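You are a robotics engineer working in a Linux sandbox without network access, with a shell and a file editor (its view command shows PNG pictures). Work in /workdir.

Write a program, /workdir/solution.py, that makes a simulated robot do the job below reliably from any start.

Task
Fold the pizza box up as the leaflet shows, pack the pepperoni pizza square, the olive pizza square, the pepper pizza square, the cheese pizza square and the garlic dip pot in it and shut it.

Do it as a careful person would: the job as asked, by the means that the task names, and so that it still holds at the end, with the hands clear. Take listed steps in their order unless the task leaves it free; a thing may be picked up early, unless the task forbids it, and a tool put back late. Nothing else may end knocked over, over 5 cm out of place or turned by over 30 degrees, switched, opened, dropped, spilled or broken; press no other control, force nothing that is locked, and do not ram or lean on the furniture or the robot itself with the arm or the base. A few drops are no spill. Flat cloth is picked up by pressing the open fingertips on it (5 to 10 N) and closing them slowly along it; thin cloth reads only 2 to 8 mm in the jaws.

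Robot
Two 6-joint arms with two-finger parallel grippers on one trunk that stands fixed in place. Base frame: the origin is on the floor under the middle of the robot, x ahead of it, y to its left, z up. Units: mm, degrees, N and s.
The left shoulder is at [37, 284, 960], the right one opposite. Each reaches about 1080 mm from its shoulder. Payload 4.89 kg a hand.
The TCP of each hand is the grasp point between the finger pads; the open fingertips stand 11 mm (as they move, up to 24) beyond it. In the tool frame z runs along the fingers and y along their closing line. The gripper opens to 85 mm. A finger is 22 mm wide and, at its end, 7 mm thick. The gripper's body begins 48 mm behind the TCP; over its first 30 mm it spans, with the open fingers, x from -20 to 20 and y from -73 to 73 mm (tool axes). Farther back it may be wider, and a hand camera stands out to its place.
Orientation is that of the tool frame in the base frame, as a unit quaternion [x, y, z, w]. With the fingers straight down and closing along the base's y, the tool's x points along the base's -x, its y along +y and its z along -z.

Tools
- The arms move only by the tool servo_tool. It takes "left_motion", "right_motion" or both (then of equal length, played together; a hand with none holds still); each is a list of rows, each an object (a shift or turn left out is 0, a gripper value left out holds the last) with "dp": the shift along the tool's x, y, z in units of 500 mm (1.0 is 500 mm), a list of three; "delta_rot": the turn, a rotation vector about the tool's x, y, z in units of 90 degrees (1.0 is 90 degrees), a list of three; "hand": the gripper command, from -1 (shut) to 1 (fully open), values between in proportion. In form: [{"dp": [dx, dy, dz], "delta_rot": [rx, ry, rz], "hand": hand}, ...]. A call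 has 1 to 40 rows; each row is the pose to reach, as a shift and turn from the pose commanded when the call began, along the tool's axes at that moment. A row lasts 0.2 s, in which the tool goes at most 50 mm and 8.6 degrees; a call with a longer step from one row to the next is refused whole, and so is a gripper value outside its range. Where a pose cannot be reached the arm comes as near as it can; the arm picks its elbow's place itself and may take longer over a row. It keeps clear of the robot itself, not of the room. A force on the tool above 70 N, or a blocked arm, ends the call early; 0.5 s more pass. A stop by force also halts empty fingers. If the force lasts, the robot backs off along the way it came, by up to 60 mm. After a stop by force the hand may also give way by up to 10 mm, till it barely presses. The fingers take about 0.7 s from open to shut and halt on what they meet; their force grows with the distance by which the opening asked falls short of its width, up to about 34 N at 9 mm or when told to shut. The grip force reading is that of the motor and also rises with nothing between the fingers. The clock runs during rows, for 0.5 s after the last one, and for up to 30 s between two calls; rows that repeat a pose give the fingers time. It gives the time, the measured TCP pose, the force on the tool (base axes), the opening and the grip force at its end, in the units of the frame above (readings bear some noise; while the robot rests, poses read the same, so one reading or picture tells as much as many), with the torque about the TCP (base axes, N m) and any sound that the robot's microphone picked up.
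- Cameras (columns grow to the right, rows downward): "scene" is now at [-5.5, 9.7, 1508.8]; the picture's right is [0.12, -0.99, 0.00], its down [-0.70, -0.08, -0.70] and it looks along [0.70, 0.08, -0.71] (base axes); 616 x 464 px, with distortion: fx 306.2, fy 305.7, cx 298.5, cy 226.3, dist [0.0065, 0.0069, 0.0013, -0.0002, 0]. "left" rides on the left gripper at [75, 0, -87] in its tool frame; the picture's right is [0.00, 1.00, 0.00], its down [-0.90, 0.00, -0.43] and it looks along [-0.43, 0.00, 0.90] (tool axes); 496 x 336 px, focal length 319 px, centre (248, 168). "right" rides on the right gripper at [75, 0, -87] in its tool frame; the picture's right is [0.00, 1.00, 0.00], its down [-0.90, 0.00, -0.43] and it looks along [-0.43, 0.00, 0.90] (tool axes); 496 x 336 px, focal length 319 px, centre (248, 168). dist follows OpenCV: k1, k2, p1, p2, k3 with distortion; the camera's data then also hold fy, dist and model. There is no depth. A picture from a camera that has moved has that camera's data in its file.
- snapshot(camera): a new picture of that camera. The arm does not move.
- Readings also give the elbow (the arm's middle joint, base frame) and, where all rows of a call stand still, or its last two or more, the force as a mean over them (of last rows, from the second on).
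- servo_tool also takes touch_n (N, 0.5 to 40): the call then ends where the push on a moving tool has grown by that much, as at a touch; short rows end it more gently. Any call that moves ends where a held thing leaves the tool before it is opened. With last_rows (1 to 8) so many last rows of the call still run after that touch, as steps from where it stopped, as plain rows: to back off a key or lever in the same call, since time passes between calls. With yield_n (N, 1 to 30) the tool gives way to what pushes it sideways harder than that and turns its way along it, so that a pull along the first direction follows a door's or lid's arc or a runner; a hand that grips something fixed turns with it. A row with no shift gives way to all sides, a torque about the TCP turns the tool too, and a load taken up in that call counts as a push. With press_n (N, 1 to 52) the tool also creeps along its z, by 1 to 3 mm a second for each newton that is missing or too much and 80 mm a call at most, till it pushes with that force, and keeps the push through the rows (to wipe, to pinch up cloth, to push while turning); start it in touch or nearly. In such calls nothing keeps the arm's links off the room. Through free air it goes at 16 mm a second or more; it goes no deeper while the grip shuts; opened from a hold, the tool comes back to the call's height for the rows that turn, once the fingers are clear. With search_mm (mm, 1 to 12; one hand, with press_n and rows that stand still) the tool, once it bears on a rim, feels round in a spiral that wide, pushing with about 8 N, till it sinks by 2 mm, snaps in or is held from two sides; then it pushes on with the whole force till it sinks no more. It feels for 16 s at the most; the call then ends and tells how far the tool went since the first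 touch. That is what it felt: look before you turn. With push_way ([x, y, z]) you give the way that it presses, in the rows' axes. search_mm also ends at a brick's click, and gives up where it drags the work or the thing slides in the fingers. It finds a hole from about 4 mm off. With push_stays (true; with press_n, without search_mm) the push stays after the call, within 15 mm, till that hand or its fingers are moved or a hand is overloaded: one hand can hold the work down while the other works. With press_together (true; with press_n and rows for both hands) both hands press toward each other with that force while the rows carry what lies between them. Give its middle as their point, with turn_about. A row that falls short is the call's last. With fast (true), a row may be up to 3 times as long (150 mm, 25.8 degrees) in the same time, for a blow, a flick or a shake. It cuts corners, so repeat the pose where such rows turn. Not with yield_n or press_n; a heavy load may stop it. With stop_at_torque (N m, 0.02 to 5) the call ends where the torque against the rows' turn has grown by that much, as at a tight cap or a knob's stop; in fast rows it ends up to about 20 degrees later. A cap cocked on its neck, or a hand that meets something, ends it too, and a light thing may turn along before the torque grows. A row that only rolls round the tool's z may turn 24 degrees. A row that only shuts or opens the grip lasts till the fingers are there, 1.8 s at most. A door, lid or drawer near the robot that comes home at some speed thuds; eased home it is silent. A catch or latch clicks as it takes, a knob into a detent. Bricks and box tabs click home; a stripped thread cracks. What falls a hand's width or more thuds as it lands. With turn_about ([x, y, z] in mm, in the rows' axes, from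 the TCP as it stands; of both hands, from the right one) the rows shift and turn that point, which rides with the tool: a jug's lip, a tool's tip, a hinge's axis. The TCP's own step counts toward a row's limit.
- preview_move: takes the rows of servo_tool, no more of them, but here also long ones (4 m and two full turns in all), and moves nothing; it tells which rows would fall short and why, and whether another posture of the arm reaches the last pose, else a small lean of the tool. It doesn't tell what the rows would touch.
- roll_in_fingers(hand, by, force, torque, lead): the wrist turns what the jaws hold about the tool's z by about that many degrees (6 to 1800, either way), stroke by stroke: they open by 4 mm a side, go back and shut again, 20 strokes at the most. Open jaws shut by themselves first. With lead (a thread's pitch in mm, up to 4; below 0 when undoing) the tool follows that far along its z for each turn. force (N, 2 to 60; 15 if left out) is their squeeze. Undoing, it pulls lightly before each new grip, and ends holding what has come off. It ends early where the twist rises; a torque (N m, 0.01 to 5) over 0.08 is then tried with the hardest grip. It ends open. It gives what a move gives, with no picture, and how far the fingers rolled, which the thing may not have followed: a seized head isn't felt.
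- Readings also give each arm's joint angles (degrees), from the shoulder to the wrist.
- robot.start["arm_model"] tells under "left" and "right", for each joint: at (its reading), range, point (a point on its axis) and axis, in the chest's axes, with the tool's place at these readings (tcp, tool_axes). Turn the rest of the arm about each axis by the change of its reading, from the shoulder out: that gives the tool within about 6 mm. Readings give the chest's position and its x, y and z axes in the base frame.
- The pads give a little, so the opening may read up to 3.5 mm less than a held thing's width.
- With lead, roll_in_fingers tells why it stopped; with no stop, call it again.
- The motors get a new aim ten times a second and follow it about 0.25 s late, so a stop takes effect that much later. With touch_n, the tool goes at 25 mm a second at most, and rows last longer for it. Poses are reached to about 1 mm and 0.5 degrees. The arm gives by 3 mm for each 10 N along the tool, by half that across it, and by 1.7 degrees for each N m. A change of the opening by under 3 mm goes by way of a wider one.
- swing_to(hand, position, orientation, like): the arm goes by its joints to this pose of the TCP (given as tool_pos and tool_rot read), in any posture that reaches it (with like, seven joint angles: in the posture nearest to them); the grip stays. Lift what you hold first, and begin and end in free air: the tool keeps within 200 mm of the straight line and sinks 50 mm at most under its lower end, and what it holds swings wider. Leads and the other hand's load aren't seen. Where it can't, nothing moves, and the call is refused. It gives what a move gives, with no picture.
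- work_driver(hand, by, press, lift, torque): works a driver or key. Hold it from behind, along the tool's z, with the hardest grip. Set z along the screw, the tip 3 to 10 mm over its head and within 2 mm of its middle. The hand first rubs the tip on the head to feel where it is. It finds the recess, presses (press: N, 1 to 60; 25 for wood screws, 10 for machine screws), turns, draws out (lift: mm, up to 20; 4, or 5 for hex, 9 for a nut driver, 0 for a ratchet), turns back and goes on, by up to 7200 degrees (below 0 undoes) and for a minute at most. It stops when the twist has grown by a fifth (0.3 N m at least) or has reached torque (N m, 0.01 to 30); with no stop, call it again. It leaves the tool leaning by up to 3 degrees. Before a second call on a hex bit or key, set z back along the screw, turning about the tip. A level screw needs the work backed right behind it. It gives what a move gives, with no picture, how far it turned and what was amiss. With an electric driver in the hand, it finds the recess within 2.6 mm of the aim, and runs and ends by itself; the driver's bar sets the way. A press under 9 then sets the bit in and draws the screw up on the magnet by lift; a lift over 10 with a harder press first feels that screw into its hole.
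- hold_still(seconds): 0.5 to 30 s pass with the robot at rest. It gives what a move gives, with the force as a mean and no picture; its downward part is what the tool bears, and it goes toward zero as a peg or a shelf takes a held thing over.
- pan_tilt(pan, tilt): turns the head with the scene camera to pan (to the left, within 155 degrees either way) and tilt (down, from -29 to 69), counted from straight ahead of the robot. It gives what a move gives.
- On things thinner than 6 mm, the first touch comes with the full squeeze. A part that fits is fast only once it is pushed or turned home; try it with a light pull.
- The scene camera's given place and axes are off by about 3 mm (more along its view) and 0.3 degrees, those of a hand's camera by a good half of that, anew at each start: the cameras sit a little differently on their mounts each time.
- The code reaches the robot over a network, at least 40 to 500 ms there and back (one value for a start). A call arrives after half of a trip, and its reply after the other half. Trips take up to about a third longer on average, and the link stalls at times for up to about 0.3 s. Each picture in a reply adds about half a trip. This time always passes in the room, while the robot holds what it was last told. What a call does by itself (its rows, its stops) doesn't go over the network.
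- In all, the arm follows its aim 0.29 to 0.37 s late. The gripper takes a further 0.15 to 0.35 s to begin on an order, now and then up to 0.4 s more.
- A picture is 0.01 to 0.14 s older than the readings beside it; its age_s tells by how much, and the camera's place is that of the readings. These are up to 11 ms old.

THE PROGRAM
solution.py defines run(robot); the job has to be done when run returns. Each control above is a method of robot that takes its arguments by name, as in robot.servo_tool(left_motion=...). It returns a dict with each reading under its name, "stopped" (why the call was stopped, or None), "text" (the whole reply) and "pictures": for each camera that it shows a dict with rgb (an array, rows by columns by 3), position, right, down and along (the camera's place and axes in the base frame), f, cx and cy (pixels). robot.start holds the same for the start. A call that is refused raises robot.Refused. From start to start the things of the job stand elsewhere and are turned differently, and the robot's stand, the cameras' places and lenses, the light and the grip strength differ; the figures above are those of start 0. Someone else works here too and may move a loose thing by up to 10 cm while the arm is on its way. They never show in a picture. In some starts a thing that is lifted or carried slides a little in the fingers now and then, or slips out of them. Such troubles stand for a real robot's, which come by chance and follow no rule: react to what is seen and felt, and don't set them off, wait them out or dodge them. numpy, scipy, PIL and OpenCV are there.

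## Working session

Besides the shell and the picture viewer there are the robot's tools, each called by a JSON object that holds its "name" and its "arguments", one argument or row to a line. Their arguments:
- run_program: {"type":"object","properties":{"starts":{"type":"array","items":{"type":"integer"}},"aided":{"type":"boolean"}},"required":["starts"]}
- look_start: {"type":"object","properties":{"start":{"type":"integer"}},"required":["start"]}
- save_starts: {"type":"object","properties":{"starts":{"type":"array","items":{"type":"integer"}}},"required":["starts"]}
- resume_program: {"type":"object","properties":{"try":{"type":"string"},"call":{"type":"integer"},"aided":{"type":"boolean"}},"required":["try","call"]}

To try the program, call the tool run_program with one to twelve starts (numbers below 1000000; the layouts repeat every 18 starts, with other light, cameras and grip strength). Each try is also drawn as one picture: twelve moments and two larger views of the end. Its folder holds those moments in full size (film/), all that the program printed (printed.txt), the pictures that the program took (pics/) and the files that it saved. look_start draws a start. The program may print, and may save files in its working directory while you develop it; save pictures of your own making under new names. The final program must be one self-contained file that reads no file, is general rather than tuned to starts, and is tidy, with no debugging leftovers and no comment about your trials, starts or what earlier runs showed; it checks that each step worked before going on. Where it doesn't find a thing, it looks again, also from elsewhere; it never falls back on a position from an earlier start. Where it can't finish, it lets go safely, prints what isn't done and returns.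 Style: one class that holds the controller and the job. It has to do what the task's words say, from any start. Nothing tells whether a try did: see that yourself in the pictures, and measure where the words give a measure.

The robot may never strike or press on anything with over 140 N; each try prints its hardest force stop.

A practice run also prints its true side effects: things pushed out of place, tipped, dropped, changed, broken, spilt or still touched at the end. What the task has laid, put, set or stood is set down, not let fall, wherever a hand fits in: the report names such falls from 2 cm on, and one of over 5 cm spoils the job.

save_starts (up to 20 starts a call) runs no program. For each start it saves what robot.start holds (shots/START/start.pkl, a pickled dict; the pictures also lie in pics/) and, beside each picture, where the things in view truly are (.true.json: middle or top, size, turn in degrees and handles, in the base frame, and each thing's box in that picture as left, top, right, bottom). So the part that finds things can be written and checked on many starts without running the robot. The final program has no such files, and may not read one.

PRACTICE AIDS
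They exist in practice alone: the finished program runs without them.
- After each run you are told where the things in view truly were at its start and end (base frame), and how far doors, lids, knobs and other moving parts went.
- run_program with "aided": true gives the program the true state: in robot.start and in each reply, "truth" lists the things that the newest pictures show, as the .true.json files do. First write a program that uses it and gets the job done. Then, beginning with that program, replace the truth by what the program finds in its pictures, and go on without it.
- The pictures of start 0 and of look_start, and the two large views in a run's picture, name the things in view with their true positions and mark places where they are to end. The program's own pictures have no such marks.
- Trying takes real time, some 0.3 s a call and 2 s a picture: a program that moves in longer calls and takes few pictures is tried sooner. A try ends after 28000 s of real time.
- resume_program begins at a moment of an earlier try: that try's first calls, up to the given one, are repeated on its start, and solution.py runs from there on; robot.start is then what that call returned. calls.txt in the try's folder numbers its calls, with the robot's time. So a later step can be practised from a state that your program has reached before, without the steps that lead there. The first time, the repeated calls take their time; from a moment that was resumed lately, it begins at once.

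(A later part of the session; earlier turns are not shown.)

```bash
cd /workdir && sed -n 420,800p final.py
```

```text
        return points[good], normals[good], offsets[good], 1 / (0.5 + 0.5 * pitch[good])

    def find_feet(self, picture, leeway):
        """Like find_edges, for the lines inside the box where the dim walls meet the bright floor."""
        lines = [((su * 95, -86), (su * 95, 88), -su * U) for su in (-1, 1)] + [((-88, -93), (88, -93), V)]
        lines += [((su * 44, 94.5), (su * 88, 94.5), -V) for su in (-1, 1)]
        points, inward = [], []
        for start, end, way in lines:
            count = int(np.linalg.norm(np.subtract(end, start)) / 3)
            points += list(np.linspace((*start, 3), (*end, 3), count))
            inward += [way] * count
        points, inward = np.array(points), np.array(inward)
        sight = self.in_box(picture["position"]) - points
        pitch = np.linalg.norm(sight, axis=1) / picture["f"]
        at_rim = points + sight * 48 / sight[:, 2:]
        seen = (np.sum((at_rim - points) * inward, axis=1) > 3.5 * pitch) & (abs(at_rim[:, :2]).max(axis=1) < 93)
        points, inward, sight = self.in_base(points), inward @ self.axes.T, unit(sight) @ self.axes.T
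        for hand in set(HANDS) - {picture["camera"]}:
            place, tool = self.pose(hand)
            for back, radius in ((-10, 25), (30, 45), (70, 65), (130, 65), (190, 65), (250, 90)):
                seen &= np.linalg.norm(np.cross(place - back * tool[:, 2] - points, sight), axis=1) > radius
        if seen.sum() < 10:
            return points[:0], points[:0], pitch[:0], pitch[:0]
        points, inward, sight, pitch = points[seen], inward[seen], sight[seen], pitch[seen]

        pixel = np.median(pitch)
        reach = int(2 * leeway / pixel) + 1
        across = np.arange(-reach - 8, reach + 9) * pixel / 2
        light = self.colours(picture, points[:, None] + inward[:, None] * across[:, None])[..., 1]
        rise = gaussian_filter1d(np.exp(light - light.max(axis=1, keepdims=True)), 1.5, axis=1, order=1)[:, 8:-8] * 6
        peak, each = rise.argmax(axis=1), np.arange(len(points))
        good = ((rise[each, peak] > 0.12) & (peak > 0) & (peak < 2 * reach)
                & (light.min(axis=1) > np.percentile(picture["log"][..., 1], 95) - 2.6))
        return points[good], inward[good], across[peak + 8][good], 1 / (0.5 + 0.5 * pitch[good])

    def fit_box(self, pictures, height=False, mounts=False):
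        """Fit the box's place to its edges, if asked also the table's height and the cameras' mounts.

        Tells how firmly the edges fix the place.
        """
        find = self.find_feet if self.bent["back"] else self.find_edges
        mount_scatter = np.repeat([1.2, 0.002, 0.6, 0.001, 0.6, 0.001], 3)
        pull = np.r_[0.05, 0.05, 0.05, 0.05, mount_scatter ** -2]
        for leeway in (14, 8, 5):
            effects, offsets, weights = [], [], []
            for picture in pictures:
                points, normals, offset, weight = find(picture, leeway)
                effect = np.zeros((len(points), 22))
                effect[:, :3] = normals * (1, 1, height)
                effect[:, 3] = np.cross(points - self.origin, normals)[:, 2] / 100
                first = 4 + 6 * CAMERAS.index(picture["camera"])
                effect[:, first:first + 3] = -normals @ picture["axes"] * mounts
                effect[:, first + 3:first + 6] = np.cross(normals, points - picture["position"]) @ picture["axes"] * mounts
                effects.append(effect), offsets.append(offset), weights.append(weight)
            effect, offsets, weights = map(np.concatenate, (effects, offsets, weights))
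            so_far = np.concatenate([np.zeros(4), *self.mounts.values()]) * mounts
            change = np.zeros(22)
            for spread in (8, 4, 2, 1.2, 1.2):
                trusted = effect.T * weights ** 2 / (1 + (weights * (offsets - effect @ change) / spread) ** 2) ** 2
                change = np.linalg.solve(trusted @ effect + np.diag(pull), trusted @ offsets - pull * so_far)
            self.origin = self.origin + change[:3]
            self.axes = rot(UP, np.degrees(change[3] / 100)) @ self.axes
            for camera, mount in zip(CAMERAS, change[4:].reshape(3, 6)):
                self.mounts[camera] = self.mounts[camera] + mount
                for picture in pictures:
                    self.remount(picture, mount * (picture["camera"] == camera))
        return np.linalg.eigvalsh(trusted[[0, 1, 3]] @ effect[:, [0, 1, 3]])[0]

    def view_pose(self, hand, point, tool, distance):
        """The pose from which the hand's camera looks at a point of the base frame."""
        sight = CAMERA_PLACE + distance * CAMERA_AXIS
        tool = self.reaching(hand, [point], tool, sight)
        return point - tool @ sight, tool, 85

    def view_box(self, hand, roll, farther=0):
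        """Rows that bring a hand's camera over its own end of the blank, or straight over the folded box."""
        if self.bent["back"]:
            spot, distance, tool = (0, 0, 0), 340, lean(-25, -90) if hand == "left" else lean(25, 90)
        elif hand == "left":
            spot, distance, tool = (0, 250, 0), 330, lean(0, roll)
        else:
            spot, distance, tool = (0, -140, 0), 310, lean(0, roll)
        return self.route(hand, [self.view_pose(hand, self.in_base(spot), self.axes @ tool, distance + farther)])

    def locate(self, **rolls):
        """Measure the box's place with the head camera and those of the hands named, each at the given roll."""
        for farther in (0, 0, 60, 120):
            before = self.origin
            self.play({hand: self.view_box(hand, roll, farther) for hand, roll in rolls.items()})
            pictures = [self.picture(camera) for camera in ("scene", *rolls)]
            self.search_box(pictures[0])
            if self.fit_box(pictures) > 3 and np.linalg.norm(self.origin - before) < 40:
                return pictures
        self.check(False, "the box is not seen well enough")

    # ------------------------------------------------------------------ the table and the tray

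    def find_table_edge(self, scene):
        """The long step from light to dark between the blank and the robot."""
        best = 0
        for angle in heading(self.axes) + np.arange(-60, 50, 0.75):
            axes = rot(UP, angle)
            points = self.grid(self.origin - 170 * axes[:, 0], 220, 380, 4, axes)[:, ::3]
            light = self.colours(scene, points)[..., 1]
            step = np.clip(light[6:] - light[:-6], -0.3, 1.5).mean(axis=1) ** 2 + np.clip(light[4:-2] - light[2:-4], 0, 1).mean(axis=1)
            if step.max() > best:
                best, row, found = step.max(), step.argmax(), (axes, points, light)
        self.table_axes, points, light = found
        clear = light[row + 6] - light[row] > 0.7
        self.check(clear.sum() > 15, "the table's edge is not found")
        profile = np.median(np.exp(light[row:row + 10, clear] - light[row + 9, clear]), axis=1)
        inward = 4 * np.interp(0.8, np.maximum.accumulate(profile), np.arange(10))
        self.table_edge = points[row].mean(axis=0) + inward * self.table_axes[:, 0]

    def find_tray(self, scene):
        """The dark rectangle on the table, beside the box."""
        points, _, light = self.table_map(scene)

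        def stencil(angle):
            inner, rim, outer = (self.filled([rectangle(145 + grown, 95 + grown) @ rot(UP, angle)[:2, :2].T], 200, 5)
                                 for grown in (-16, 0, 14))
            return rim - inner, outer - rim

        score, angle = self.match(np.clip(-light / 0.9, 0, 1), stencil, np.arange(-90, 90, 3))
        depth, beside = ((points - self.table_edge) @ self.table_axes[:, axis] for axis in (0, 1))
        score *= (depth > 60) & (depth < 520) & (beside < -150) & (beside > -650)
        best = np.unravel_index(score.argmax(), score.shape)
        self.check(score[best] > 0.35, "the tray is not found")
        self.tray = points[best], rot(UP, angle[best])

    def tone_map(self, picture, middle, half, height):
        """A level patch that high over the table: points, tone, and where there is light enough to tell."""
        points = self.grid(middle * (1, 1, 0) + (self.origin[2] + height) * UP, half, half, 1.5)
        colours = self.colours(picture, points)
        return points, colours @ CARD_TONE, colours[..., 1] > np.percentile(picture["log"][..., 1], 95) - 2.6

    def find_squares(self, picture, middle, half, raised):
        """Pizza squares by their rim of sauce."""
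        def rim(angle):
            inner, cheese, sauce = (self.filled([rectangle(26 - inset, 33 - inset) @ rot(UP, angle)[:2, :2].T], 48, 1.5)
                                    for inset in (8, 4.2, 1.2))
            return sauce - cheese, cheese - inner

        points, tone, lit = self.tone_map(picture, middle, half, 20.5 + raised)
        ridges = np.clip(cv2.morphologyEx(tone, cv2.MORPH_TOPHAT, np.ones((7, 7))) / 0.3, 0, 1)
        score, angle = self.match(ridges * lit, rim, np.arange(-90, 90, 3))
        squares = []
        while score.max() > 0.27:
            best = np.unravel_index(score.argmax(), score.shape)
            squares.append(Food(self.topping(picture, points[best], angle[best]) + " pizza square", points[best], angle[best]))
            score[np.linalg.norm(points - points[best], axis=-1) < 45] = 0
        return squares

    def topping(self, picture, middle, angle):
        """What lies on a square's cheese: red discs, green rings, dark rings or nothing."""
        colours = self.colours(picture, self.grid(middle, 19, 26, 1, rot(UP, angle)))
        tone = colours @ CARD_TONE
        dark, green = (cv2.morphologyEx(layer, cv2.MORPH_BLACKHAT, np.ones((7, 7))).mean() for layer in (colours[..., 0], tone))
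        if np.mean(tone - np.percentile(tone, 25) > 0.3) > 0.15:
            return "pepperoni"
        return "cheese" if dark < 0.075 else "pepper" if green > 0.26 * dark else "olive"

    def find_pot(self, picture, middle, half, raised):
        """The dip pot by its green lid."""
        circle = np.stack([cos(np.arange(360)), sin(np.arange(360))], axis=1)
        lid, outer = (self.filled([radius * circle], 36, 1.5) for radius in (24.5, 30))
        points, tone, lit = self.tone_map(picture, middle, half, 23.5 + raised)
        green = np.clip((np.median(picture["log"] @ CARD_TONE) - tone) / 0.25, 0, 1) * lit
        score, _ = self.match(cv2.morphologyEx(green, cv2.MORPH_CLOSE, np.ones((5, 5))), lambda _: (lid, outer - lid), [0])
        return [Food(POT, points.reshape(-1, 3)[score.argmax()], None)] if score.max() > 0.4 else []

    def find_food(self, picture, middle, half, raised=0):
        """The food that is seen within that distance of a point, lying on the table or raised above it."""
        return self.find_squares(picture, middle, half, raised) + self.find_pot(picture, middle, half, raised)

    def rest_pose(self, hand):
        """A pose beside the head camera's view of the table."""
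        return ARM_BASE[hand] + (430, 0, 130), lean(), 85

    def survey(self):
        """Find the blank, the table's edge and the tray with the head camera."""
        for pan in (None, 10, 35, -15):
            if pan is not None:
                self.play({hand: self.route(hand, [self.rest_pose(hand)]) for hand in HANDS})
                self.robot.pan_tilt(pan=pan, tilt=45)
            scene = self.picture("scene")
            if self.search_box(scene) and self.fit_box([scene], height=True) > 2:
                self.find_table_edge(scene)
                self.find_tray(scene)
                return scene
        self.check(False, "the blank is not found")

    def feel_height(self):
        """Measure the table's height by a touch on the middle of the blank."""
        tool = self.axes.T @ self.reaching("left", [self.in_base((0, 30, 60))], self.axes @ lean(0, 90), tip_length(0) * UP)
        self.travel("left", self.at((0, 30, 100), tool), self.at((0, 30, 36), tool))
        self.check(self.feel("left", self.at((0, 30, -25), tool), 4), "the blank is not felt")
        self.origin = self.origin + (self.tip("left")[2] - 2.4 - 9 * np.linalg.norm(tool[:2, 2])) * UP
        self.rise("left", 100)

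    def look_round(self):
        """Find the things, and measure the cameras' mounts from views of the blank at two rolls of each hand."""
        overview = self.survey()
        self.feel_height()
        scene_mount = self.mounts["scene"]
        pictures = self.locate(left=0, right=0)
        origin = self.origin
        pictures += self.locate(left=90, right=-90)
        self.check(np.linalg.norm(self.origin - origin) < 8, "the blank moved between two looks")
        self.fit_box(pictures, mounts=True)
        self.remount(overview, self.mounts["scene"] - scene_mount)
        self.find_table_edge(overview)
        self.find_tray(overview)

    # ------------------------------------------------------------------ placing and holding the box

    def place_by_edge(self, depth, gap):
        """The place that far in from the table's edge whose distance from the tray along the edge is the gap."""
        middle, axes = self.tray
        corners = middle + rectangle(145, 95) @ axes[:, :2].T
        rim = np.concatenate([np.linspace(a, b, 20) for a, b in zip(corners, np.roll(corners, 1, axis=0))])
        u, v, _ = ((rim - self.table_edge) @ self.table_axes).T
        clearance = np.clip(abs(u - depth) - 160, 0, 120) / 2
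        return (self.table_edge + self.table_axes @ (depth, np.max(v - clearance) + gap, 0)) * (1, 1, 0) + self.origin * UP

    def work_place(self):
        """Middle and axes for the box: along the table's edge, or turned to the robot once the lid is up."""
        if not self.bent["back"]:
            return self.place_by_edge(114, 246), self.table_axes
        axes = rot(UP, 8)
        extent = 100 * abs(self.table_axes[:, 0] @ axes).sum()
        return self.place_by_edge(extent + 8, extent + 58), axes

    def well_placed(self, slack=1.0):
        """Whether the box is at its work place. It has nothing to be moved by until its near side stands."""
        origin, axes = self.work_place()
        u, v, _ = (self.origin - origin) @ axes / slack
        return not self.bent["side", -1] or (abs(u) < 8 and -10 < v < 20 and abs(heading(axes.T @ self.axes)) < 3 * slack)

    def carry(self):
        """Slide the box to its work place by its near side."""
        def grip(height, opening):
            slope = self.bent["side", -1]
            return self.at((-96.5 - height * cos(slope), 0, height), lean(0, 90, slope - 90), opening)

        self.travel("left", grip(120, 44), grip(64, 44))
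        self.check(not self.feel("left", grip(27, 44), 3), "the fingers met the box")
        self.move("left", [grip(27, opening) for opening in (30, 15, 0, 0, 0, 0)])
        self.check(1.5 < self.opening("left") < 8, "the side is not in the fingers")
        self.origin, self.axes = self.work_place()
        self.move("left", [grip(28, 0)], step=14, turn=3)
        self.move("left", [grip(28, opening) for opening in (15, 30, 40, 40)])
        self.rise("left", 110)

    def arrange(self):
        """Move the box until it lies where both hands can work on it."""
        self.travel("right", self.rest_pose("right"))
        for _ in range(4):
            self.locate(left=90)
            if self.well_placed():
                return
            self.carry()
        self.check(False, "the box does not slide into place")

    def hold(self, hand, spot, tool, look=True, **rolls):
        """Have a hand press the box's floor down, and measure the box with the other, whose roll is given."""
        def holding():
            return self.force(hand)[2] > 15 and np.linalg.norm(self.tip(hand)[:2] - spot) < 16 and self.well_placed(2)

        if self.holder == hand and holding():
            return self.locate(**rolls) if look else None
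        for _ in range(3):
            self.release()
            if not self.well_placed(2):
                self.arrange()
            leaned = self.axes.T @ self.reaching(hand, [self.in_base((*spot, 110))], self.axes @ tool, tip_length(0) * UP)
            self.play({other: self.view_box(other, roll) for other, roll in rolls.items()})
            self.travel(hand, self.at((*spot, 110), leaned), self.at((*spot, 60), leaned))
            self.holder = hand
            if self.feel(hand, self.at((*spot, -8), leaned), 5) and self.tip(hand)[2] < 14:
                self.press(hand, 31, shift=1.5 * unit(self.in_box(ARM_BASE[hand]) * (1, 1, 0)))
            self.locate(**rolls)
            if holding():
                return
        self.check(False, "the box cannot be held down")

    def release(self):
        if self.holder:
            self.rise(self.holder, 120)
        self.holder = None

    # ------------------------------------------------------------------ lifting flat panels

    def pad_pose(self, edge, inward, camera, depth, height):
        """Jaws half open, with the outer finger's pad that far inward of an edge and the camera toward a side."""
        across = inward * cos(5) + UP * sin(5)
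        tool = frame(inward * sin(5) - UP * cos(5), across)
        if tool[:, 0] @ camera < 0:
            tool = tool @ rot(UP, 180)
        return self.at(edge + inward * depth + UP * height + across * 25, tool, 50)

    def engage(self, hand, edge, inward, camera, depth, newtons, approach=False):
        """Set the outer finger on the table and push its pad against the edge. Tells how far inward that is."""
        pose = partial(self.pad_pose, edge, inward, camera, depth - 8)
        if approach:
            self.travel(hand, pose(75), pose(28))
        else:
            self.move(hand, [pose(7)])
        self.check(self.feel(hand, pose(-8), 3), "no table beside the edge")
        self.check(self.tip(hand)[2] < (5.3 if approach else 12), "something lies beside the edge")
        self.press(hand, newtons, inward, 5 * inward + max(-0.7, 1.2 - self.tip(hand)[2]) * UP, rows=9)
        return (self.tip(hand) - edge) @ inward - self.opening(hand) / 2

    @staticmethod
    def preload(angle, push):
        """How far to aim beyond a panel's edge (inward, up) to push along the panel and to bend its crease."""
        return (5 * min(1, angle / 18) * panel_way(angle + 90) - push * panel_way(angle)) / (3.2, 2.2)

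    def scoop(self, hand, edge, inward, camera, length, angle):
        """Lift a panel by the friction of a pad on its edge and let it spring back. Tells where the edge was."""
        plane = np.stack([inward, UP], axis=1)
        rim = lambda a: length * panel_way(a) + 1.5 * panel_way(a - 90)
        depth = 0
        for attempt in range(6):
            depth = self.engage(hand, edge, inward, camera, depth, 16, approach=attempt == 0)
            self.check(abs(depth) < 14, "the edge is not where it was seen")
            start = rim(0) + self.preload(0, -self.force(hand) @ inward)
            self.move(hand, [self.shifted(hand, plane @ (rim(a) + self.preload(a, 18 + attempt) - start))
                             for a in np.r_[0, 0, np.linspace(0, angle, int(angle / 3.8) + 1)]])
            held = self.force(hand) @ plane @ panel_way(angle) > 3
            self.move(hand, [self.shifted(hand, plane @ step) for step in ((-10, 2), (length * (cos(angle) - 1) - 18, -4))])
            self.aim[hand] = self.pose(hand)
            if held:
                return depth
        self.check(False, "the edge slips off the finger")

    # ------------------------------------------------------------------ the steps of the leaflet

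    def fold_side(self, su):
        """Fold a side far past upright, so that it springs back to stand."""
        spot = (0, -15) if su > 0 else (-18, -55)
        self.hold("right", spot, lean(33, -90), left=90)
        edge, inward, hand, first, over = np.array([su * 144.5, spot[1] + 43, 0]), -su * U, "left", 38, 148
        plane = np.stack([inward, UP], axis=1)
        depth = self.scoop(hand, edge, inward, V, 48, first)
        depth = self.engage(hand, edge, inward, V, depth, 11)
        self.check(abs(depth) < 16, "the side's edge is not felt")
        rest = 0.6 * (first - 13)
        rim = lambda a: 48 * panel_way(a) + 1.5 * panel_way(a - 90)
        tip = lambda a: rim(a) - (rim(rest)[1] + 0.9) * panel_way(max(a, 85))
        path = lambda a: tip(a) + self.preload(a, np.interp(a, (15, 40, 70), (9, 5, 0)))
        start = tip(rest) + self.preload(0, -self.force(hand) @ inward)
        self.move(hand, [self.shifted(hand, plane @ (path(a) - start))
                         for a in np.r_[np.linspace(rest, 50, 7), np.linspace(50, over, 11)[1:]]])
        goal = self.pad_pose(edge, inward, V, depth + tip(over)[0] - tip(rest)[0], 1.5 + tip(over)[1])[0]
        self.move(hand, [self.shifted(hand, 1.15 * (goal - self.pose(hand)[0]) @ self.axes)] * 15)
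        resisted = np.linalg.norm(self.force(hand)) > 4
        way_back = [path(a) - path(over) for a in np.linspace(over, 0.55 * over, 5)[1:]]
        way_back += [way_back[-1] + step for step in ((-8, 10), (-12, 50))]
        self.move(hand, [self.shifted(hand, plane @ step) for step in way_back])
        self.aim[hand] = self.pose(hand)
        self.check(resisted, "the side slipped off the finger")
        self.bent.update({("side", su): 84, ("ear", su, 1): -10, ("ear", su, -1): -10})

    def fold_ear(self, su, sv):
        """Sweep an ear inward and pinch it flat against its side; it springs back square."""
        if sv > 0:
            self.hold("right", (0, -15), lean(33, -90), look=su < 0, left=90)
            hand, tool = "left", lean(0, 90)
        else:
            self.hold("left", (0, 45), lean(-20, 90), look=su > 0, right=-90)
            hand = "right"
            tools = [lean(tilt, -90) for tilt in range(0, 41, 4)]
            tool = next((t for t in tools if self.span(hand, self.at((su * 141, -138, 70), t)) < REACH), tools[-1])

        def finger(u, v, opening, z=12):
            return self.at((su * (u + opening / 2), sv * v, z), tool, opening)

        self.travel(hand, finger(138, 138, 6, 75))
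        self.move(hand, [finger(142, 134, 8)])
        self.move(hand, [finger(100, 137, 42), finger(78, 130, 42), finger(70, 112, 42)], step=18)
```

```bash
cd /workdir && sed -n 800,1200p final.py
```

```text
        self.move(hand, [finger(100, 137, 42), finger(78, 130, 42), finger(70, 112, 42)], step=18)
        resisted = np.linalg.norm(self.force(hand)) > 1.2
        self.move(hand, [finger(66, 92, 42), finger(62, 78, 42), finger(71, 74, 42)] + [finger(85, 74, 14)] * 8, step=18)
        self.move(hand, [finger(69, 74, 46)] * 3 + [finger(62, 85, 46), finger(66, 122, 46, 16), finger(66, 122, 46, 80)], step=25)
        self.bent["ear", su, sv] = 90

    def roll_front(self):
        """Raise the front wall, turn its inner wall down over the ears and press the tabs into their slots."""
        self.hold("left", (0, 45), lean(-20, 90), right=-90)
        hand = "right"
        self.scoop(hand, np.array([0, -201.0, 0]), V, U, 48, 68)
        crease = np.array([-100.5, 1.5])

        def face(wall, bend, distance):
            """A point (v, z) on the inner wall's outside, for the front wall's angle and the bend after it."""
            return (crease + 48 * panel_way(wall) + 6.8 * panel_way(wall + bend / 2)
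                    + distance * panel_way(wall + bend) + 1.5 * panel_way(wall + bend - 90))

        def jaws(point, opening):
            """The inner finger's pad at a point (v, z)."""
            return self.at((0, point[0] - opening / 2, point[1]), lean(0, 180), opening)

        def behind(wall, bend):
            """Where the inner finger's pad is when the finger's back bears on the inner wall's end."""
            angle, step, back = wall + bend, np.array([12, 6]), np.array([6.5, 0])
            overlap = np.interp(angle, (25, 45, 70, 110, 180), (11, 19, 17, 11, 4))
            point = face(wall, bend, 44.7) - overlap * panel_way(max(angle, 90)) - step
            if angle > 90:
                point += panel_way(angle - 90) * max(0, (step - back) @ panel_way(angle - 90))
            return np.array([point[0], max(point[1], 2.5)])

        bend_at = partial(np.interp, xp=(0, 5, 20, 45, 65, 92), fp=(40, 45, 52, 57, 66, 78))
        self.move(hand, [jaws(behind(0, 20) + step, 0) for step in ((-8, 30), (-6, 0), (-2, 0))]
                  + [jaws(behind(0, bend), 0) for bend in (26, 32, 37)]
                  + [jaws(behind(wall, bend_at(wall)), 0) for wall in (0, 2, 5, 9, 14, 20, 26, 32, 38, 45)])
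        self.move(hand, [jaws(behind(wall, bend_at(wall)), opening)
                         for wall, opening in zip(np.linspace(50, 92, 8), np.linspace(0, 36, 8))]
                  + [jaws(behind(93, bend), 38) for bend in (82, 87, 87, 87, 87)])
        self.check(self.force(hand)[2] > 1.8, "the front wall slipped off the finger")
        for bends in (np.linspace(95, 135, 6), np.linspace(140, 168, 5)):
            points = [face(92, bend, np.interp(bend, (90, 170), (28.5, 32))) for bend in bends]
            self.move(hand, [jaws(point, point[0] - crease[0] + 1) for point in points])
        middle = crease[0] + 3.4
        self.heard = ""
        self.move(hand, [self.at((0, middle, z), lean(0, 180), opening) for z, opening in ((22, 10), (24, 7), (25, 7), (25, 7))]
                  + [self.at((0, middle, 28), lean(0, 180, -54), 7)], turn=6)
        for newtons in (20, 35, 48):
            self.press(hand, newtons, rows=8)
            if self.heard.count("click") > 1:
                break
        self.move(hand, [self.shifted(hand, opening=opening) for opening in (24, 24, 55, 55, 55)])
        self.rise(hand, 110)
        self.check(self.heard.count("click") > 1, "the tabs did not click into their slots")
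        self.bent.update(front=89, top=83, inner=96)

    def hold_for_lid(self, look=True):
        self.hold("right", (-15, 20), lean(30, 180, -22), look, left=0)

    def raise_back(self):
        """Hook the flap up, take it in the fingers and swing the lid until the back wall stands."""
        self.hold_for_lid()
        hand = "left"
        crease = np.array([self.scoop(hand, np.array([0, 381.5, 0]), -V, -U, 39, 55) - 100.5, 1.5])

        def on_flap(wall, lid, flap, distance):
            """A point (-v, z) of the flap."""
            return crease + 48 * panel_way(wall) + 193 * panel_way(wall + lid) + distance * panel_way(wall + lid + flap)

        def hook(slope, flap, overlap):
            return self.pad_pose(np.zeros(3), -V, -U, *(on_flap(0.55 * slope, 0.45 * slope, flap, 39) - (1, overlap)))

        def grip(wall, lid, flap, opening, aside=0):
            depth, height = on_flap(wall, lid, flap, 19)
            return self.at((0, -depth - aside, height), lean(wall + lid + flap - 90), opening)

        lifting = ((0, 34, 14), (0, 42, 14), (1, 48, 14), (3, 50, 14), (6, 50, 14), (10, 50, 14), (15, 48, 15),
                   (21, 45, 16), (28, 42, 17), (35, 39, 18), (42, 36, 19), (49, 34, 20), (55, 33, 21))
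        self.play({hand: self.rows(hand, [hook(0, 0, -4), hook(0, 25, 14)], step=10) + [hook(*stage) for stage in lifting]})
        self.move(hand, [grip(30, 25, 33, opening, opening / 2) for opening in (36, 22, 8, 0, 0, 0)])
        self.check(self.opening(hand) > 1.5, "the flap is not in the fingers")
        self.move(hand, [grip(wall, 25 - 10 * part, 33 - 33 * part, 0) for wall, part in np.linspace((30, 0), (90, 1), 13)[1:]])
        self.play({hand: [self.shifted(hand)] * 13}, press_n=7, push_way=[0, 0, -1])
        self.move(hand, [grip(wall, 10, max(0, 80 - wall), 0) for wall in np.linspace(91, 56, 8)[1:]]
                  + [grip(56, 10, 24, opening) for opening in (30, 60, 80)])
        self.move(hand, [self.shifted(hand, (0, 20, 60))], step=15)
        self.bent.update(back=33, lid=18, flap=6)
        self.release()
        self.arrange()

    def on_lid(self, tip, tool, opening):
        """The pose for a point and axes given in the raised lid's frame, whose origin is on the lid's crease."""
        wall, slope = self.bent["back"] + 2, rot(U, self.bent["back"] + self.bent["lid"] + 4)
        return self.at((0, 101.5 + 48 * cos(wall), 1.5 + 48 * sin(wall)) + slope @ tip, slope @ tool, opening)

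    def bend_by_grip(self, pose, angle, rest, opening):
        """Take a panel in the left fingers, turn it about its crease, let it come back and let go."""
        self.travel("left", pose(0, 80, 75))
        self.move("left", [pose(0, 80, 45)])
        self.check(not self.feel("left", pose(0, 80, 0), 4), "the fingers met the lid")
        self.move("left", [pose(0, closing, 0) for closing in (50, 20, 0, 0, 0, 0)])
        self.check(self.opening("left") > 1.5, "the card is not in the fingers")
        self.move("left", [pose(a, 0, 0) for a in np.linspace(0, angle, int(angle / 7.5) + 1)[1:]] + [pose(angle, 0, 0)] * 5)
        self.move("left", [pose(a, 0, 0) for a in np.linspace(angle, rest, 9)[1:]]
                  + [pose(rest, opening, back) for back in (0, 0, 0, 30, 60, 85)])

    def fold_wing(self, su):
        """Turn a wing of the lid in, then pinch it flat against the lid; it springs back just past square."""
        self.hold_for_lid(look=False)
        tool = frame(np.array([-su * sin(18), -cos(18), 0]), -UP)

        def gripping(angle, opening, back):
            turn = rot(V, -su * angle)
            return self.on_lid(su * 92 * U + turn @ ((su * 21, 153, 0) - back * tool[:, 2]), turn @ tool, opening)

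        def straddling(angle, opening, back=0, under=0):
            rolled = tool @ rot(UP, -su * angle)
            pad = np.array([su * 68, 152, -1.5 - 11 * sin(angle) - under])
            return self.on_lid(pad - rolled[:, 1] * opening / 2 - back * tool[:, 2], rolled, opening)

        self.bend_by_grip(gripping, 130, 70, 30)
        self.move("left", [straddling(0, 80, 85, 38), straddling(0, 80, 0, 38), straddling(0, 80), straddling(44, 80)])
        closing = ((44, 66), (43, 57), (37, 54), (30, 50), (23, 46), (16, 42), (9, 37), (3, 31), (0, 24), (0, 16), (0, 10))
        self.move("left", [straddling(*stage) for stage in closing] + [straddling(0, 6)] * 12)
        pinched = self.opening("left")
        self.move("left", [straddling(0, opening) for opening in (20, 40, 60, 80, 80)]
                  + [straddling(0, 80, 0, 30), straddling(0, 80, 85, 30)])
        self.check(pinched < 12, "the wing is not pinched flat")
        self.bent["wing", su] = 98

    def fold_flap(self):
        self.hold_for_lid(look=False)

        def gripping(angle, opening, back):
            turn = rot(U, angle)
            return self.on_lid(193 * V + turn @ V * (17 + back), turn @ frame(-V, -UP), opening)

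        self.bend_by_grip(gripping, 115, 60, 50)
        self.bent["flap"] = 62
        self.release()

    # ------------------------------------------------------------------ packing

    def look_for_food(self, point, half, distance):
        """Look at a spot with the right hand's camera, over the fingers, and tell the food around it."""
        self.travel("right", self.view_pose("right", point + 0.1 * distance * self.axes[:, 1], self.axes @ lean(0, -90), distance))
        return self.find_food(self.picture("right"), point, half)

    def in_the_box(self, food):
        return abs(self.in_box(food.top)[:2]).max() < 100

    def follow_box(self):
        """Measure the box from where the hands are. Gives the right hand's picture."""
        pictures = [self.picture("scene"), self.picture("right")]
        self.search_box(pictures[0])
        self.fit_box(pictures)
        return pictures[1]

    def contents(self):
        """The food in the box."""
        self.travel("right", self.view_pose("right", self.in_base((0, 15, 0)), self.axes @ lean(0, -90), 320))
        return list(filter(self.in_the_box, self.find_food(self.follow_box(), self.origin, 130)))

    def in_slot(self, food, name):
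        """Whether the food lies in the slot of that name, clear of the other slots and of the lid's wings and flap."""
        off = abs(self.in_box(food.top)[:2] - SLOTS[name])
        if POT in (food.name, name):
            return food.name == name and off.max() < 30
        return off.max() < 6 and abs(sin(food.heading - heading(self.axes))) < sin(9)

    def seek(self, name):
        """Find a thing outside the box: on the tray, else around it. Failing that, another of its shape will do."""
        middle, (across, along, _) = self.tray[0], self.axes.T
        spots = (middle, (middle + self.origin) / 2, middle + 150 * across, middle - 150 * across, middle - 150 * along,
                 self.origin + 200 * across, self.origin - 160 * across)
        others = []
        for spot in spots:
            seen = [food for food in self.look_for_food(spot, 230, 360) if not self.in_the_box(food)]
            others += [food for food in seen if POT not in (food.name, name)]
            for food in seen:
                if food.name == name:
                    return food
        self.check(others, f"the {name} is not found")
        return others[0]

    def grasp(self, food, slot):
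        """Tool axes for taking the food and for setting it down, leaned alike about the line of the jaws."""
        away = food.top - ARM_BASE["right"]
        first, last = (np.degrees(np.arctan2(-away[0], away[1])), -90) if food.name == POT else (food.heading, 0)
        first = (first + 135) % 180 - 135
        for tilt in range(0, 41, 4):
            put = self.axes @ rot(UP, last) @ lean(tilt, -90, -min(6, tilt / 2) * (slot[0] > 0))
            for take in (rot(UP, first + turn) @ lean(tilt, -90) for turn in (0, 180)):
                ends = [(point + 55 * UP, tool) for point, tool in ((food.top, take), (self.in_base((*slot, 20)), put))]
                if (all(self.span("right", (point - 20 * tool[:, 2], tool)) < REACH for point, tool in ends)
                        and abs(heading(self.wrist("right", *ends[0])[1].T @ take)) < 160):
                    return self.axes.T @ take, self.axes.T @ put, 11 + 9 * sin(tilt)
        self.check(False, f"the {food.name} is out of reach")

    def pick(self, food, slot):
        """Look at the food from close by and take it. Gives the tool axes and fingertip height for its slot."""
        hand, width = "right", 50 if food.name == POT else 52

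        def around(lift, opening):
            return self.at((*self.in_box(food.top)[:2], height + lift), take, width)[:2] + (opening,)

        for _ in range(3):
            take, put, height = self.grasp(food, slot)
            self.travel(hand, around(80, 85))
            near = [seen for seen in self.find_food(self.picture(hand), food.top, 150) if (seen.name == POT) == (food.name == POT)]
            self.check(near, f"the {food.name} is gone")
            expected, food = food, min(near, key=lambda seen: np.linalg.norm(seen.top - food.top) - 60 * (seen.name == food.name))
            if np.linalg.norm(food.top - expected.top) < 12:
                break
        take, put, height = self.grasp(food, slot)
        wide = width + (8 if self.in_the_box(food) else 15)
        self.move(hand, [around(55, wide)] + [around(55 if self.in_the_box(food) else 25, wide)] * 2)
        self.check(not self.feel(hand, around(0, wide), 3), "the fingers met something beside the food")
        self.move(hand, [around(0, width - 5)] * 5)
        self.check(abs(self.opening(hand) - width) < 3.5, f"the {food.name} is not in the fingers")
        self.carrying = True
        return put, height

    def place(self, slot, tool, height):
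        """Carry what the right hand holds low over the table and the front wall, and set it down in a slot."""
        hand, width = "right", self.opening("right")

        def over(spot, lift):
            return self.at((*spot, height - 1 + lift), tool, width)[:2] + (None,)

        def still_held():
            self.carrying = self.opening(hand) > width - 2.5
            self.check(self.carrying, "the food slipped out of the fingers")

        start = self.tip(hand)[:2]
        self.move(hand, [self.shifted(hand, lift * UP) for lift in (12, 36)], step=15)
        still_held()
        if abs(start).max() > 190:
            self.travel(hand, over(start * 150 / abs(start).max(), 36))
            still_held()
        if abs(start).max() > 100:
            self.move(hand, [self.shifted(hand, 26 * UP)])
        self.travel(hand, over(slot, 62))
        for _ in range(3):
            still_held()
            before = self.in_base((*slot, 0))
            picture = self.follow_box()
            if np.linalg.norm(self.in_base((*slot, 0)) - before) < 8:
                break
            self.travel(hand, over(slot, 62))
        sideways, tip = unit(tool[:2, 0]), self.tip(hand)
        slid = [(self.in_box(food.top) - tip)[:2] @ sideways for food in self.find_food(picture, self.in_base(tip), 60, 62)]
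        spot = slot - sideways * next((distance for distance in slid if abs(distance) < 15), 0)
        self.move(hand, [over(spot, 52)])
        self.check(self.feel(hand, over(spot, -8), 2.5) and self.tip(hand)[2] < height + 11, "the food does not go down into its place")
        self.move(hand, [self.shifted(hand, opening=width + 8)] * 3)
        self.carrying = False
        self.move(hand, [self.shifted(hand, lift * UP) for lift in (12, 40, 75)], step=20)
        self.aim[hand] = self.pose(hand)

    def pack(self, name):
        """Fill the slots up to that of the thing named, and put right what lies askew in the box."""
        due = list(SLOTS)[:list(SLOTS).index(name) + 1]
        self.travel("left", self.rest_pose("left"))
        for _ in range(5):
            inside = self.contents()
            if not self.well_placed(2.5):
                self.arrange()
                self.travel("left", self.rest_pose("left"))
                continue
            free = [slot for slot in due if not any(self.in_slot(food, slot) for food in inside)]
            if not free:
                return
            strays = [(np.linalg.norm(self.in_box(food.top)[:2] - SLOTS[slot]), slot, food) for food in inside for slot in free
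                      if (food.name == POT) == (slot == POT) and not any(self.in_slot(food, other) for other in due)]
            _, slot, food = min(strays, key=lambda stray: stray[0]) if strays else (0, free[0], self.seek(free[0]))
            self.place(SLOTS[slot], *self.pick(food, SLOTS[slot]))
        self.check(False, f"the {name} does not stay in its place")

    # ------------------------------------------------------------------ shutting

    def horn(self, v, z):
        """The right fingers, shut and leaned toward the lid, with the upper corner of their tips at a point."""
        return self.at((0, v - 11 * cos(25), z + 11 * sin(25)), lean(25, -90))

    def behind_lid(self, wall, lid, tilt, opening, distance, gap=0):
        """The left hand's upper finger on the lid's outside, that far from the lid's crease."""
        slope = wall + lid
        across = panel_way(180 - tilt)
        clear = 1.5 + gap + max(0, 6.5 * across @ panel_way(slope + 90))
        point = (-101.5, 1.5) + 48 * panel_way(wall) + distance * panel_way(slope) + clear * panel_way(slope - 90)
        depth, height = point - across * opening / 2
        return self.at((0, -depth, height), lean(-tilt), opening)

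    def shut(self):
        """Swing the lid over, its wings inside the sides, and slide its flap down behind the front wall."""
        self.arrange()
        self.travel("right", self.horn(-150, 90), self.horn(-130, 30))
        self.travel("left", self.at((0, 330, 290), lean(-30)), self.at((0, 350, 150), lean(-60)))
        self.move("left", [self.behind_lid(33, 18, 60, 0, 50, 35)])
        self.move("right", [self.horn(-104, 30)], step=10)
        stages = np.array([(33, 18, 60, 0, 50, 12), (40, 24, 58, 0, 50, 0), (58, 30, 50, 0, 50, 0), (76, 35, 40, 10, 50, 0),
                           (89, 40, 30, 40, 52, 0), (91, 50, 24, 58, 58, 0), (91, 62, 20, 68, 64, 0), (91, 73, 18, 72, 67, 0)])
        self.move("left", [self.behind_lid(*(np.interp(part, range(8), column) for column in stages.T))
                           for part in np.linspace(0, 7, 22)])
        self.move("right", [self.horn(-122, 32), self.horn(-125, 54), self.horn(-105, 54)], step=20)
        self.move("right", [self.horn(-85, 54)], step=4)
        self.press("left", 18, rows=13)
        self.move("right", [self.horn(-99, 54)], step=1)
        self.move("right", [self.horn(-110, 56), self.horn(-110, 105), self.horn(-60, 105)], step=20)
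        self.feel("right", self.horn(-60, 40), 12)
        self.check(self.tip("right")[2] < 60, "the flap did not go in behind the front wall")
        self.aim["left"] = self.pose("left")
        self.move("left", [self.shifted("left", lift * UP, 82) for lift in (0, 0, 0, 10, 30, 60, 100)])
        self.rise("right", 100)
        self.robot.hold_still(seconds=2)
        self.feel("right", self.horn(-60, 40), 2)
        self.check(self.tip("right")[2] < 63, "the lid does not stay shut")

    # ------------------------------------------------------------------ the whole job

    def steps(self):
        """What is to be done, in its order."""
        where = {-1: "near", 1: "far"}
        steps = [("find the blank and the tray", self.look_round)]
        steps += [(f"fold the {where[su]} side up", partial(self.fold_side, su)) for su in (-1, 1)]
        steps += [(f"fold the {where[su]} {end} ear in", partial(self.fold_ear, su, sv))
                  for su, sv, end in ((-1, 1, "back"), (1, 1, "back"), (1, -1, "front"), (-1, -1, "front"))]
        steps += [("lock the front wall", self.roll_front), ("fold the back wall up", self.raise_back)]
        steps += [(f"fold the lid's {where[su]} wing in", partial(self.fold_wing, su)) for su in (1, -1)]
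        steps += [("fold the lid's flap in", self.fold_flap)]
        steps += [(f"pack the {name}", partial(self.pack, name)) for name in SLOTS]
        return steps + [("shut the box", self.shut)]

    def let_go(self):
        """Set down what is carried, open the fingers and take both hands away from the work."""
        for hand in ("right", "left") if self.holder != "right" else HANDS:
            try:
                self.aim[hand] = self.pose(hand)
                if hand == "right" and self.carrying:
                    self.feel(hand, self.shifted(hand, (2 - self.tip(hand)[2]) * UP), 3)
                    self.carrying = False
                if self.tip(hand)[2] < 260:
                    opening = min(85, self.opening(hand) + 10)
                    back = -self.aim[hand][1][:, 2] @ self.axes
                    self.move(hand, [self.shifted(hand, distance * back, opening) for distance in (2, 2, 2, 15, 40, 70)])
                    self.rise(hand, 200)
                self.travel(hand, self.rest_pose(hand))
            except (RuntimeError, self.robot.Refused) as trouble:
                print(f"The {hand} hand could not draw back fully: {trouble}.")
        self.holder = None

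    def attempt(self, name, step):
        """Try a step up to three times, letting go and looking again after each failure. Tells whether it worked."""
        for again in range(3):
            try:
                if again and self.box_seen:
                    self.locate(left=90)
                step()
                return True
            except (RuntimeError, self.robot.Refused) as trouble:
                print(f"Could not {name}: {trouble}.")
                self.let_go()
        return False

    def run(self):
        steps = self.steps()
        while steps and self.attempt(*steps[0]):
            steps.pop(0)
        if steps:
            print("Not done:", "; ".join(name for name, _ in steps))
        else:
            self.let_go()
            print("The box is folded, packed and shut.")


def run(robot):
    PizzaBoxJob(robot).run()
```

```bash
cd /workdir && cat devtail.py mk.py e4.py e5.py off.py show.py tr.py
```

```text
# ======================= development tail (not part of the final program)
import pickle, time, traceback
np.set_printoptions(precision=1,suppress=True,linewidth=220)
class Rob:
    def __init__(s,r): s.r=r; s.start=r.start; s.Refused=r.Refused; s.n=0; s.T={}; s.fresh={}; s.note(r.start)
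    def note(s,o):
        t=o.get('truth')
        if t:
            if isinstance(t,dict): t=t['things']
            d={x['name']:x for x in t}; s.T.update(d); s.fresh.update(d)
    def __getattr__(s,k):
        f=getattr(s.r,k)
        def g(**kw):
            o=f(**kw); s.n+=1
            if k=='snapshot': s.note(o)
            else: s.fresh={}
            return o
        return g
KEEP=('aim','heard','holder','origin','axes','box_seen','bent','table_edge','table_axes','tray','mounts','carrying')
class Dev(PizzaBoxJob):
    npic=0
    def state(s): return {k:getattr(s,k) for k in KEEP}
    def send(s,motions,options):
        import sys as _s
        f=_s._getframe(1); names=[]
        while f:
            n=f.f_code.co_name
            if n not in('play','move','send','feel','travel','<dictcomp>','<lambda>'): names.append(f'{n}:{f.f_lineno}')
            if len(names)>=1: break
            f=f.f_back
        super().send(motions,options)
        st=s.now['stopped'] or ''
        for h,x in motions.items():
            o='left' if h=='right' else 'right'
            print(f"#{s.robot.n} {s.now['time']:.0f}s {names[0]} {h[0]} tip{s.tip(h)} e{s.axes.T@(s.pose(h)[0]-x[-1][0])} F{s.force(h)} w{s.opening(h):.0f} j{s.now[h+'_joint angles'][-1]:.0f}"+(f" oF{s.force(o)}" if len(motions)==1 and s.holder else ''),'TOUCH' if 'as was asked' in st else st[:110],*[l[:200] for l in s.now['text'].split('\n') if any(k in l.lower() for k in('heard','short','out of reach'))])
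        if s.aided and names[0].split(':')[0] in s.WATCH or (s.aided and s.step_no in s.WATCH):
            for c in s.WATCHCAM: s.picture(c)
            print('      ->',s.truth())
    WATCH=(); WATCHCAM=('scene','right'); step_no=-1; TRIES=3
    def picture(s,camera):
        p=super().picture(camera)
        pickle.dump(dict(pic={k:v for k,v in p.items() if k!='log'},state=s.state(),truth=dict(s.robot.fresh)),open(f'p{s.robot.n:03d}_{camera}.pkl','wb'))
        return p
    def truth(s):
        b=s.robot.fresh.get('pizza box')
        e='' if not b else f"err{np.r_[s.axes.T@(s.origin-[*b['centre'][:2],740]),heading(s.axes)-b['yaw']]}"
        return e+' '+' '.join(''.join(w[0] for w in n[10:].split()).upper()+'=%.0f'%x['now'] for n,x in sorted(s.robot.fresh.items()) if 'now' in x and abs(x['now'])>2)
    def fit_box(s,pictures,**kw):
        q=super().fit_box(pictures,**kw)
        print(f"   FIT {''.join(p['camera'][0] for p in pictures)} {kw or ''} q={q:.1f} {s.origin} {heading(s.axes):.1f}",s.truth())
        return q
    def find_food(s,p,*a):
        F=super().find_food(p,*a); T=s.robot.fresh
        print('   FOOD',*[f"{f.name[:7]}{s.in_box(f.top)[:2]}"+('' if f.heading is None else '%.0f'%((f.heading-heading(s.axes)+90)%180-90))+(f" e{s.axes[:2,:2].T@(f.top[:2]-T[f.name]['centre'][:2])};" if f.name in T else ';') for f in F])
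        return F
    def attempt(s,name,step):
        k=[n for n,_ in s.steps()].index(name)
        print('STEP',k,name,'call',s.robot.n); pickle.dump(s.state(),open(f's{k}.pkl','wb'))
        s.step_no=k
        if s.TRIES==1:
            try: step(); ok=True
            except (RuntimeError,s.robot.Refused) as t: print('Could not',name,t); _print('Could not',name,str(t)[:100]); s.picture('left'); s.picture('right'); ok=False
        else: ok=super().attempt(name,step)
        if s.aided: s.picture('scene'); print('   AFTER',k,s.truth())
        return ok
    def check(s,c,t):
        if not c: print('   FAILED',t,'call',s.robot.n); _print(f"{s.now['time']:.0f}s #{s.robot.n} {t}"[:120])
        PizzaBoxJob.check(c,t)
    aided=property(lambda s:bool(s.robot.T))
_log=open('log.txt','w')
_print=print
def print(*a,**k): _print(*a,file=_log,flush=True)
import sys
src=open('final.py').read()
if 'def run(robot)' in src: src=src[:src.index('def run(robot)')]
open('solution.py','w').write(src+open('devtail.py').read()+open(sys.argv[1]).read())
def run(robot):
    j=Dev(Rob(robot))
    try: j.run()
    except Exception: print(traceback.format_exc()); _print(traceback.format_exc()[-300:])

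def run(robot):
    j=Dev(Rob(robot)); j.TRIES=1; j.WATCH=('roll_front',)
    try: j.run()
    except Exception: print(traceback.format_exc()); _print(traceback.format_exc()[-300:])
import pickle,json,glob,sys,time,numpy as np,cv2,collections,os
from final import *
np.set_printoptions(precision=1,suppress=True,linewidth=200)
class R:
    def __init__(s,i=0): s.start=pickle.load(open(f'shots/{i}/start.pkl','rb'))
    def snapshot(s,camera): return s.start
def loadp(f,raw=False):
    d=pickle.load(open(f,'rb')); p=d['pic']
    p['log']=np.log(cv2.GaussianBlur(p['rgb'].astype(np.float32),(0,0),.7)+4)
    if raw:
        m=d['state']['mounts'][p['camera']]
        p['axes']=p['axes']@Rotation.from_rotvec(m[3:]).as_matrix().T; p['position']=p['position']-p['axes']@m[:3]
    return p,d['state'],d['truth']
def job(state=None):
    j=PizzaBoxJob(R())
    for k,v in (state or {}).items(): setattr(j,k,v)
    return j
# show.py out files... : pictures with model (estimate=red) and found edge points
from off import *
from PIL import Image
def draw(f,scale=1.5,crop=None,truth=False):
    p,st,T=loadp(f); j=job(st)
    if truth and 'pizza box' in T:
        b=T['pizza box']; j.origin=np.array([*b['centre'][:2],j.origin[2]]); j.axes=rot(UP,b['yaw'])
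    im=cv2.resize(p['rgb'],None,fx=scale,fy=scale,interpolation=cv2.INTER_CUBIC)
    P=lambda x:((j.pixels(p,x)+.5)*scale)
    pts,n,o,w=j.find_edges(p,8)
    for a,b,c in zip(pts,n,o): cv2.circle(im,tuple(P(a+b*c).astype(int)),1,(0,255,0) if abs(c)<2.5 else (255,0,0),-1)
    if p['camera']=='scene':
        c=P(j.in_base((0,60,40))).astype(int); im=im[max(0,c[1]-int(84*scale)):,max(0,c[0]-int(124*scale)):][:int(168*scale),:int(248*scale)]; im=cv2.resize(im,None,fx=2,fy=2)
    out=np.zeros((int(336*scale),int(496*scale),3),np.uint8); im=im[:out.shape[0],:out.shape[1]]; out[:im.shape[0],:im.shape[1]]=im
    return out
if __name__=='__main__':
    ims=[draw(f,1.4,truth=True) for f in sys.argv[1:]]
    ims+=[ims[0]*0]*(len(ims)%2)
    Image.fromarray(np.vstack([np.hstack(ims[i:i+2]) for i in range(0,len(ims),2)])).save('v/a.png')
import sys,glob,pickle
for d in sys.argv[2:]:
    print(d,end=': '); last={}
    for f in sorted(glob.glob(d+'/p*.pkl')):
        t=pickle.load(open(f,'rb'))['truth']
        for n,x in t.items():
            if sys.argv[1] in n and 'now' in x:
                k=''.join(w[0] for w in n[10:].split()).upper()
                if abs(last.get(k,-999)-x['now'])>1: print(f.split('/')[-1][1:4],k,x['now'],end='; '); last[k]=x['now']
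    print()
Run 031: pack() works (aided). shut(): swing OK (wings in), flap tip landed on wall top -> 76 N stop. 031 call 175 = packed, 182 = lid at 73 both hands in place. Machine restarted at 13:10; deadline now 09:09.
Run 033: tuck() WORKS (horn to -85, left press_n 18, horn eases back); lid stays shut (L 94, BW 87.5). Whole aided pipeline OK, ~490 sim s (~20 real min). "simulator could not run" -> just retry.
Plan: drag blank (2 hands) to 118 mm from table edge (near side overhangs), yaw=table yaw, 35 mm from tray; after step 7 relocate by gripping front wall if far wing out of reach. j7 limit: camera may not point along arm plane outward (+-5 deg).
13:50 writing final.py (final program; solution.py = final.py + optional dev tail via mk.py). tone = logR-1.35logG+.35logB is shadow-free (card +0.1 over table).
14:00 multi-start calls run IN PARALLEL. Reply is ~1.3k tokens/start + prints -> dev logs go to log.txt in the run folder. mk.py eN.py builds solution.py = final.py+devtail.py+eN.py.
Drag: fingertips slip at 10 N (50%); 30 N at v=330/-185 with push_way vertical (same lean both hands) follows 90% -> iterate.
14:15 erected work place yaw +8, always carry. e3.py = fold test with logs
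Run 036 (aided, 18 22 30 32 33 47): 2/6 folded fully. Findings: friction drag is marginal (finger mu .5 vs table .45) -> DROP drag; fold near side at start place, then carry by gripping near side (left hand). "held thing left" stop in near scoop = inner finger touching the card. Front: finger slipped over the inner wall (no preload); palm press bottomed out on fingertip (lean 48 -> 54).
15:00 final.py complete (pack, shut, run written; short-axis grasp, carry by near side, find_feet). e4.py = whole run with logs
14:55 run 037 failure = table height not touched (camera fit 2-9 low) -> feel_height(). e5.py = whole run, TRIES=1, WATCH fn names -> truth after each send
```

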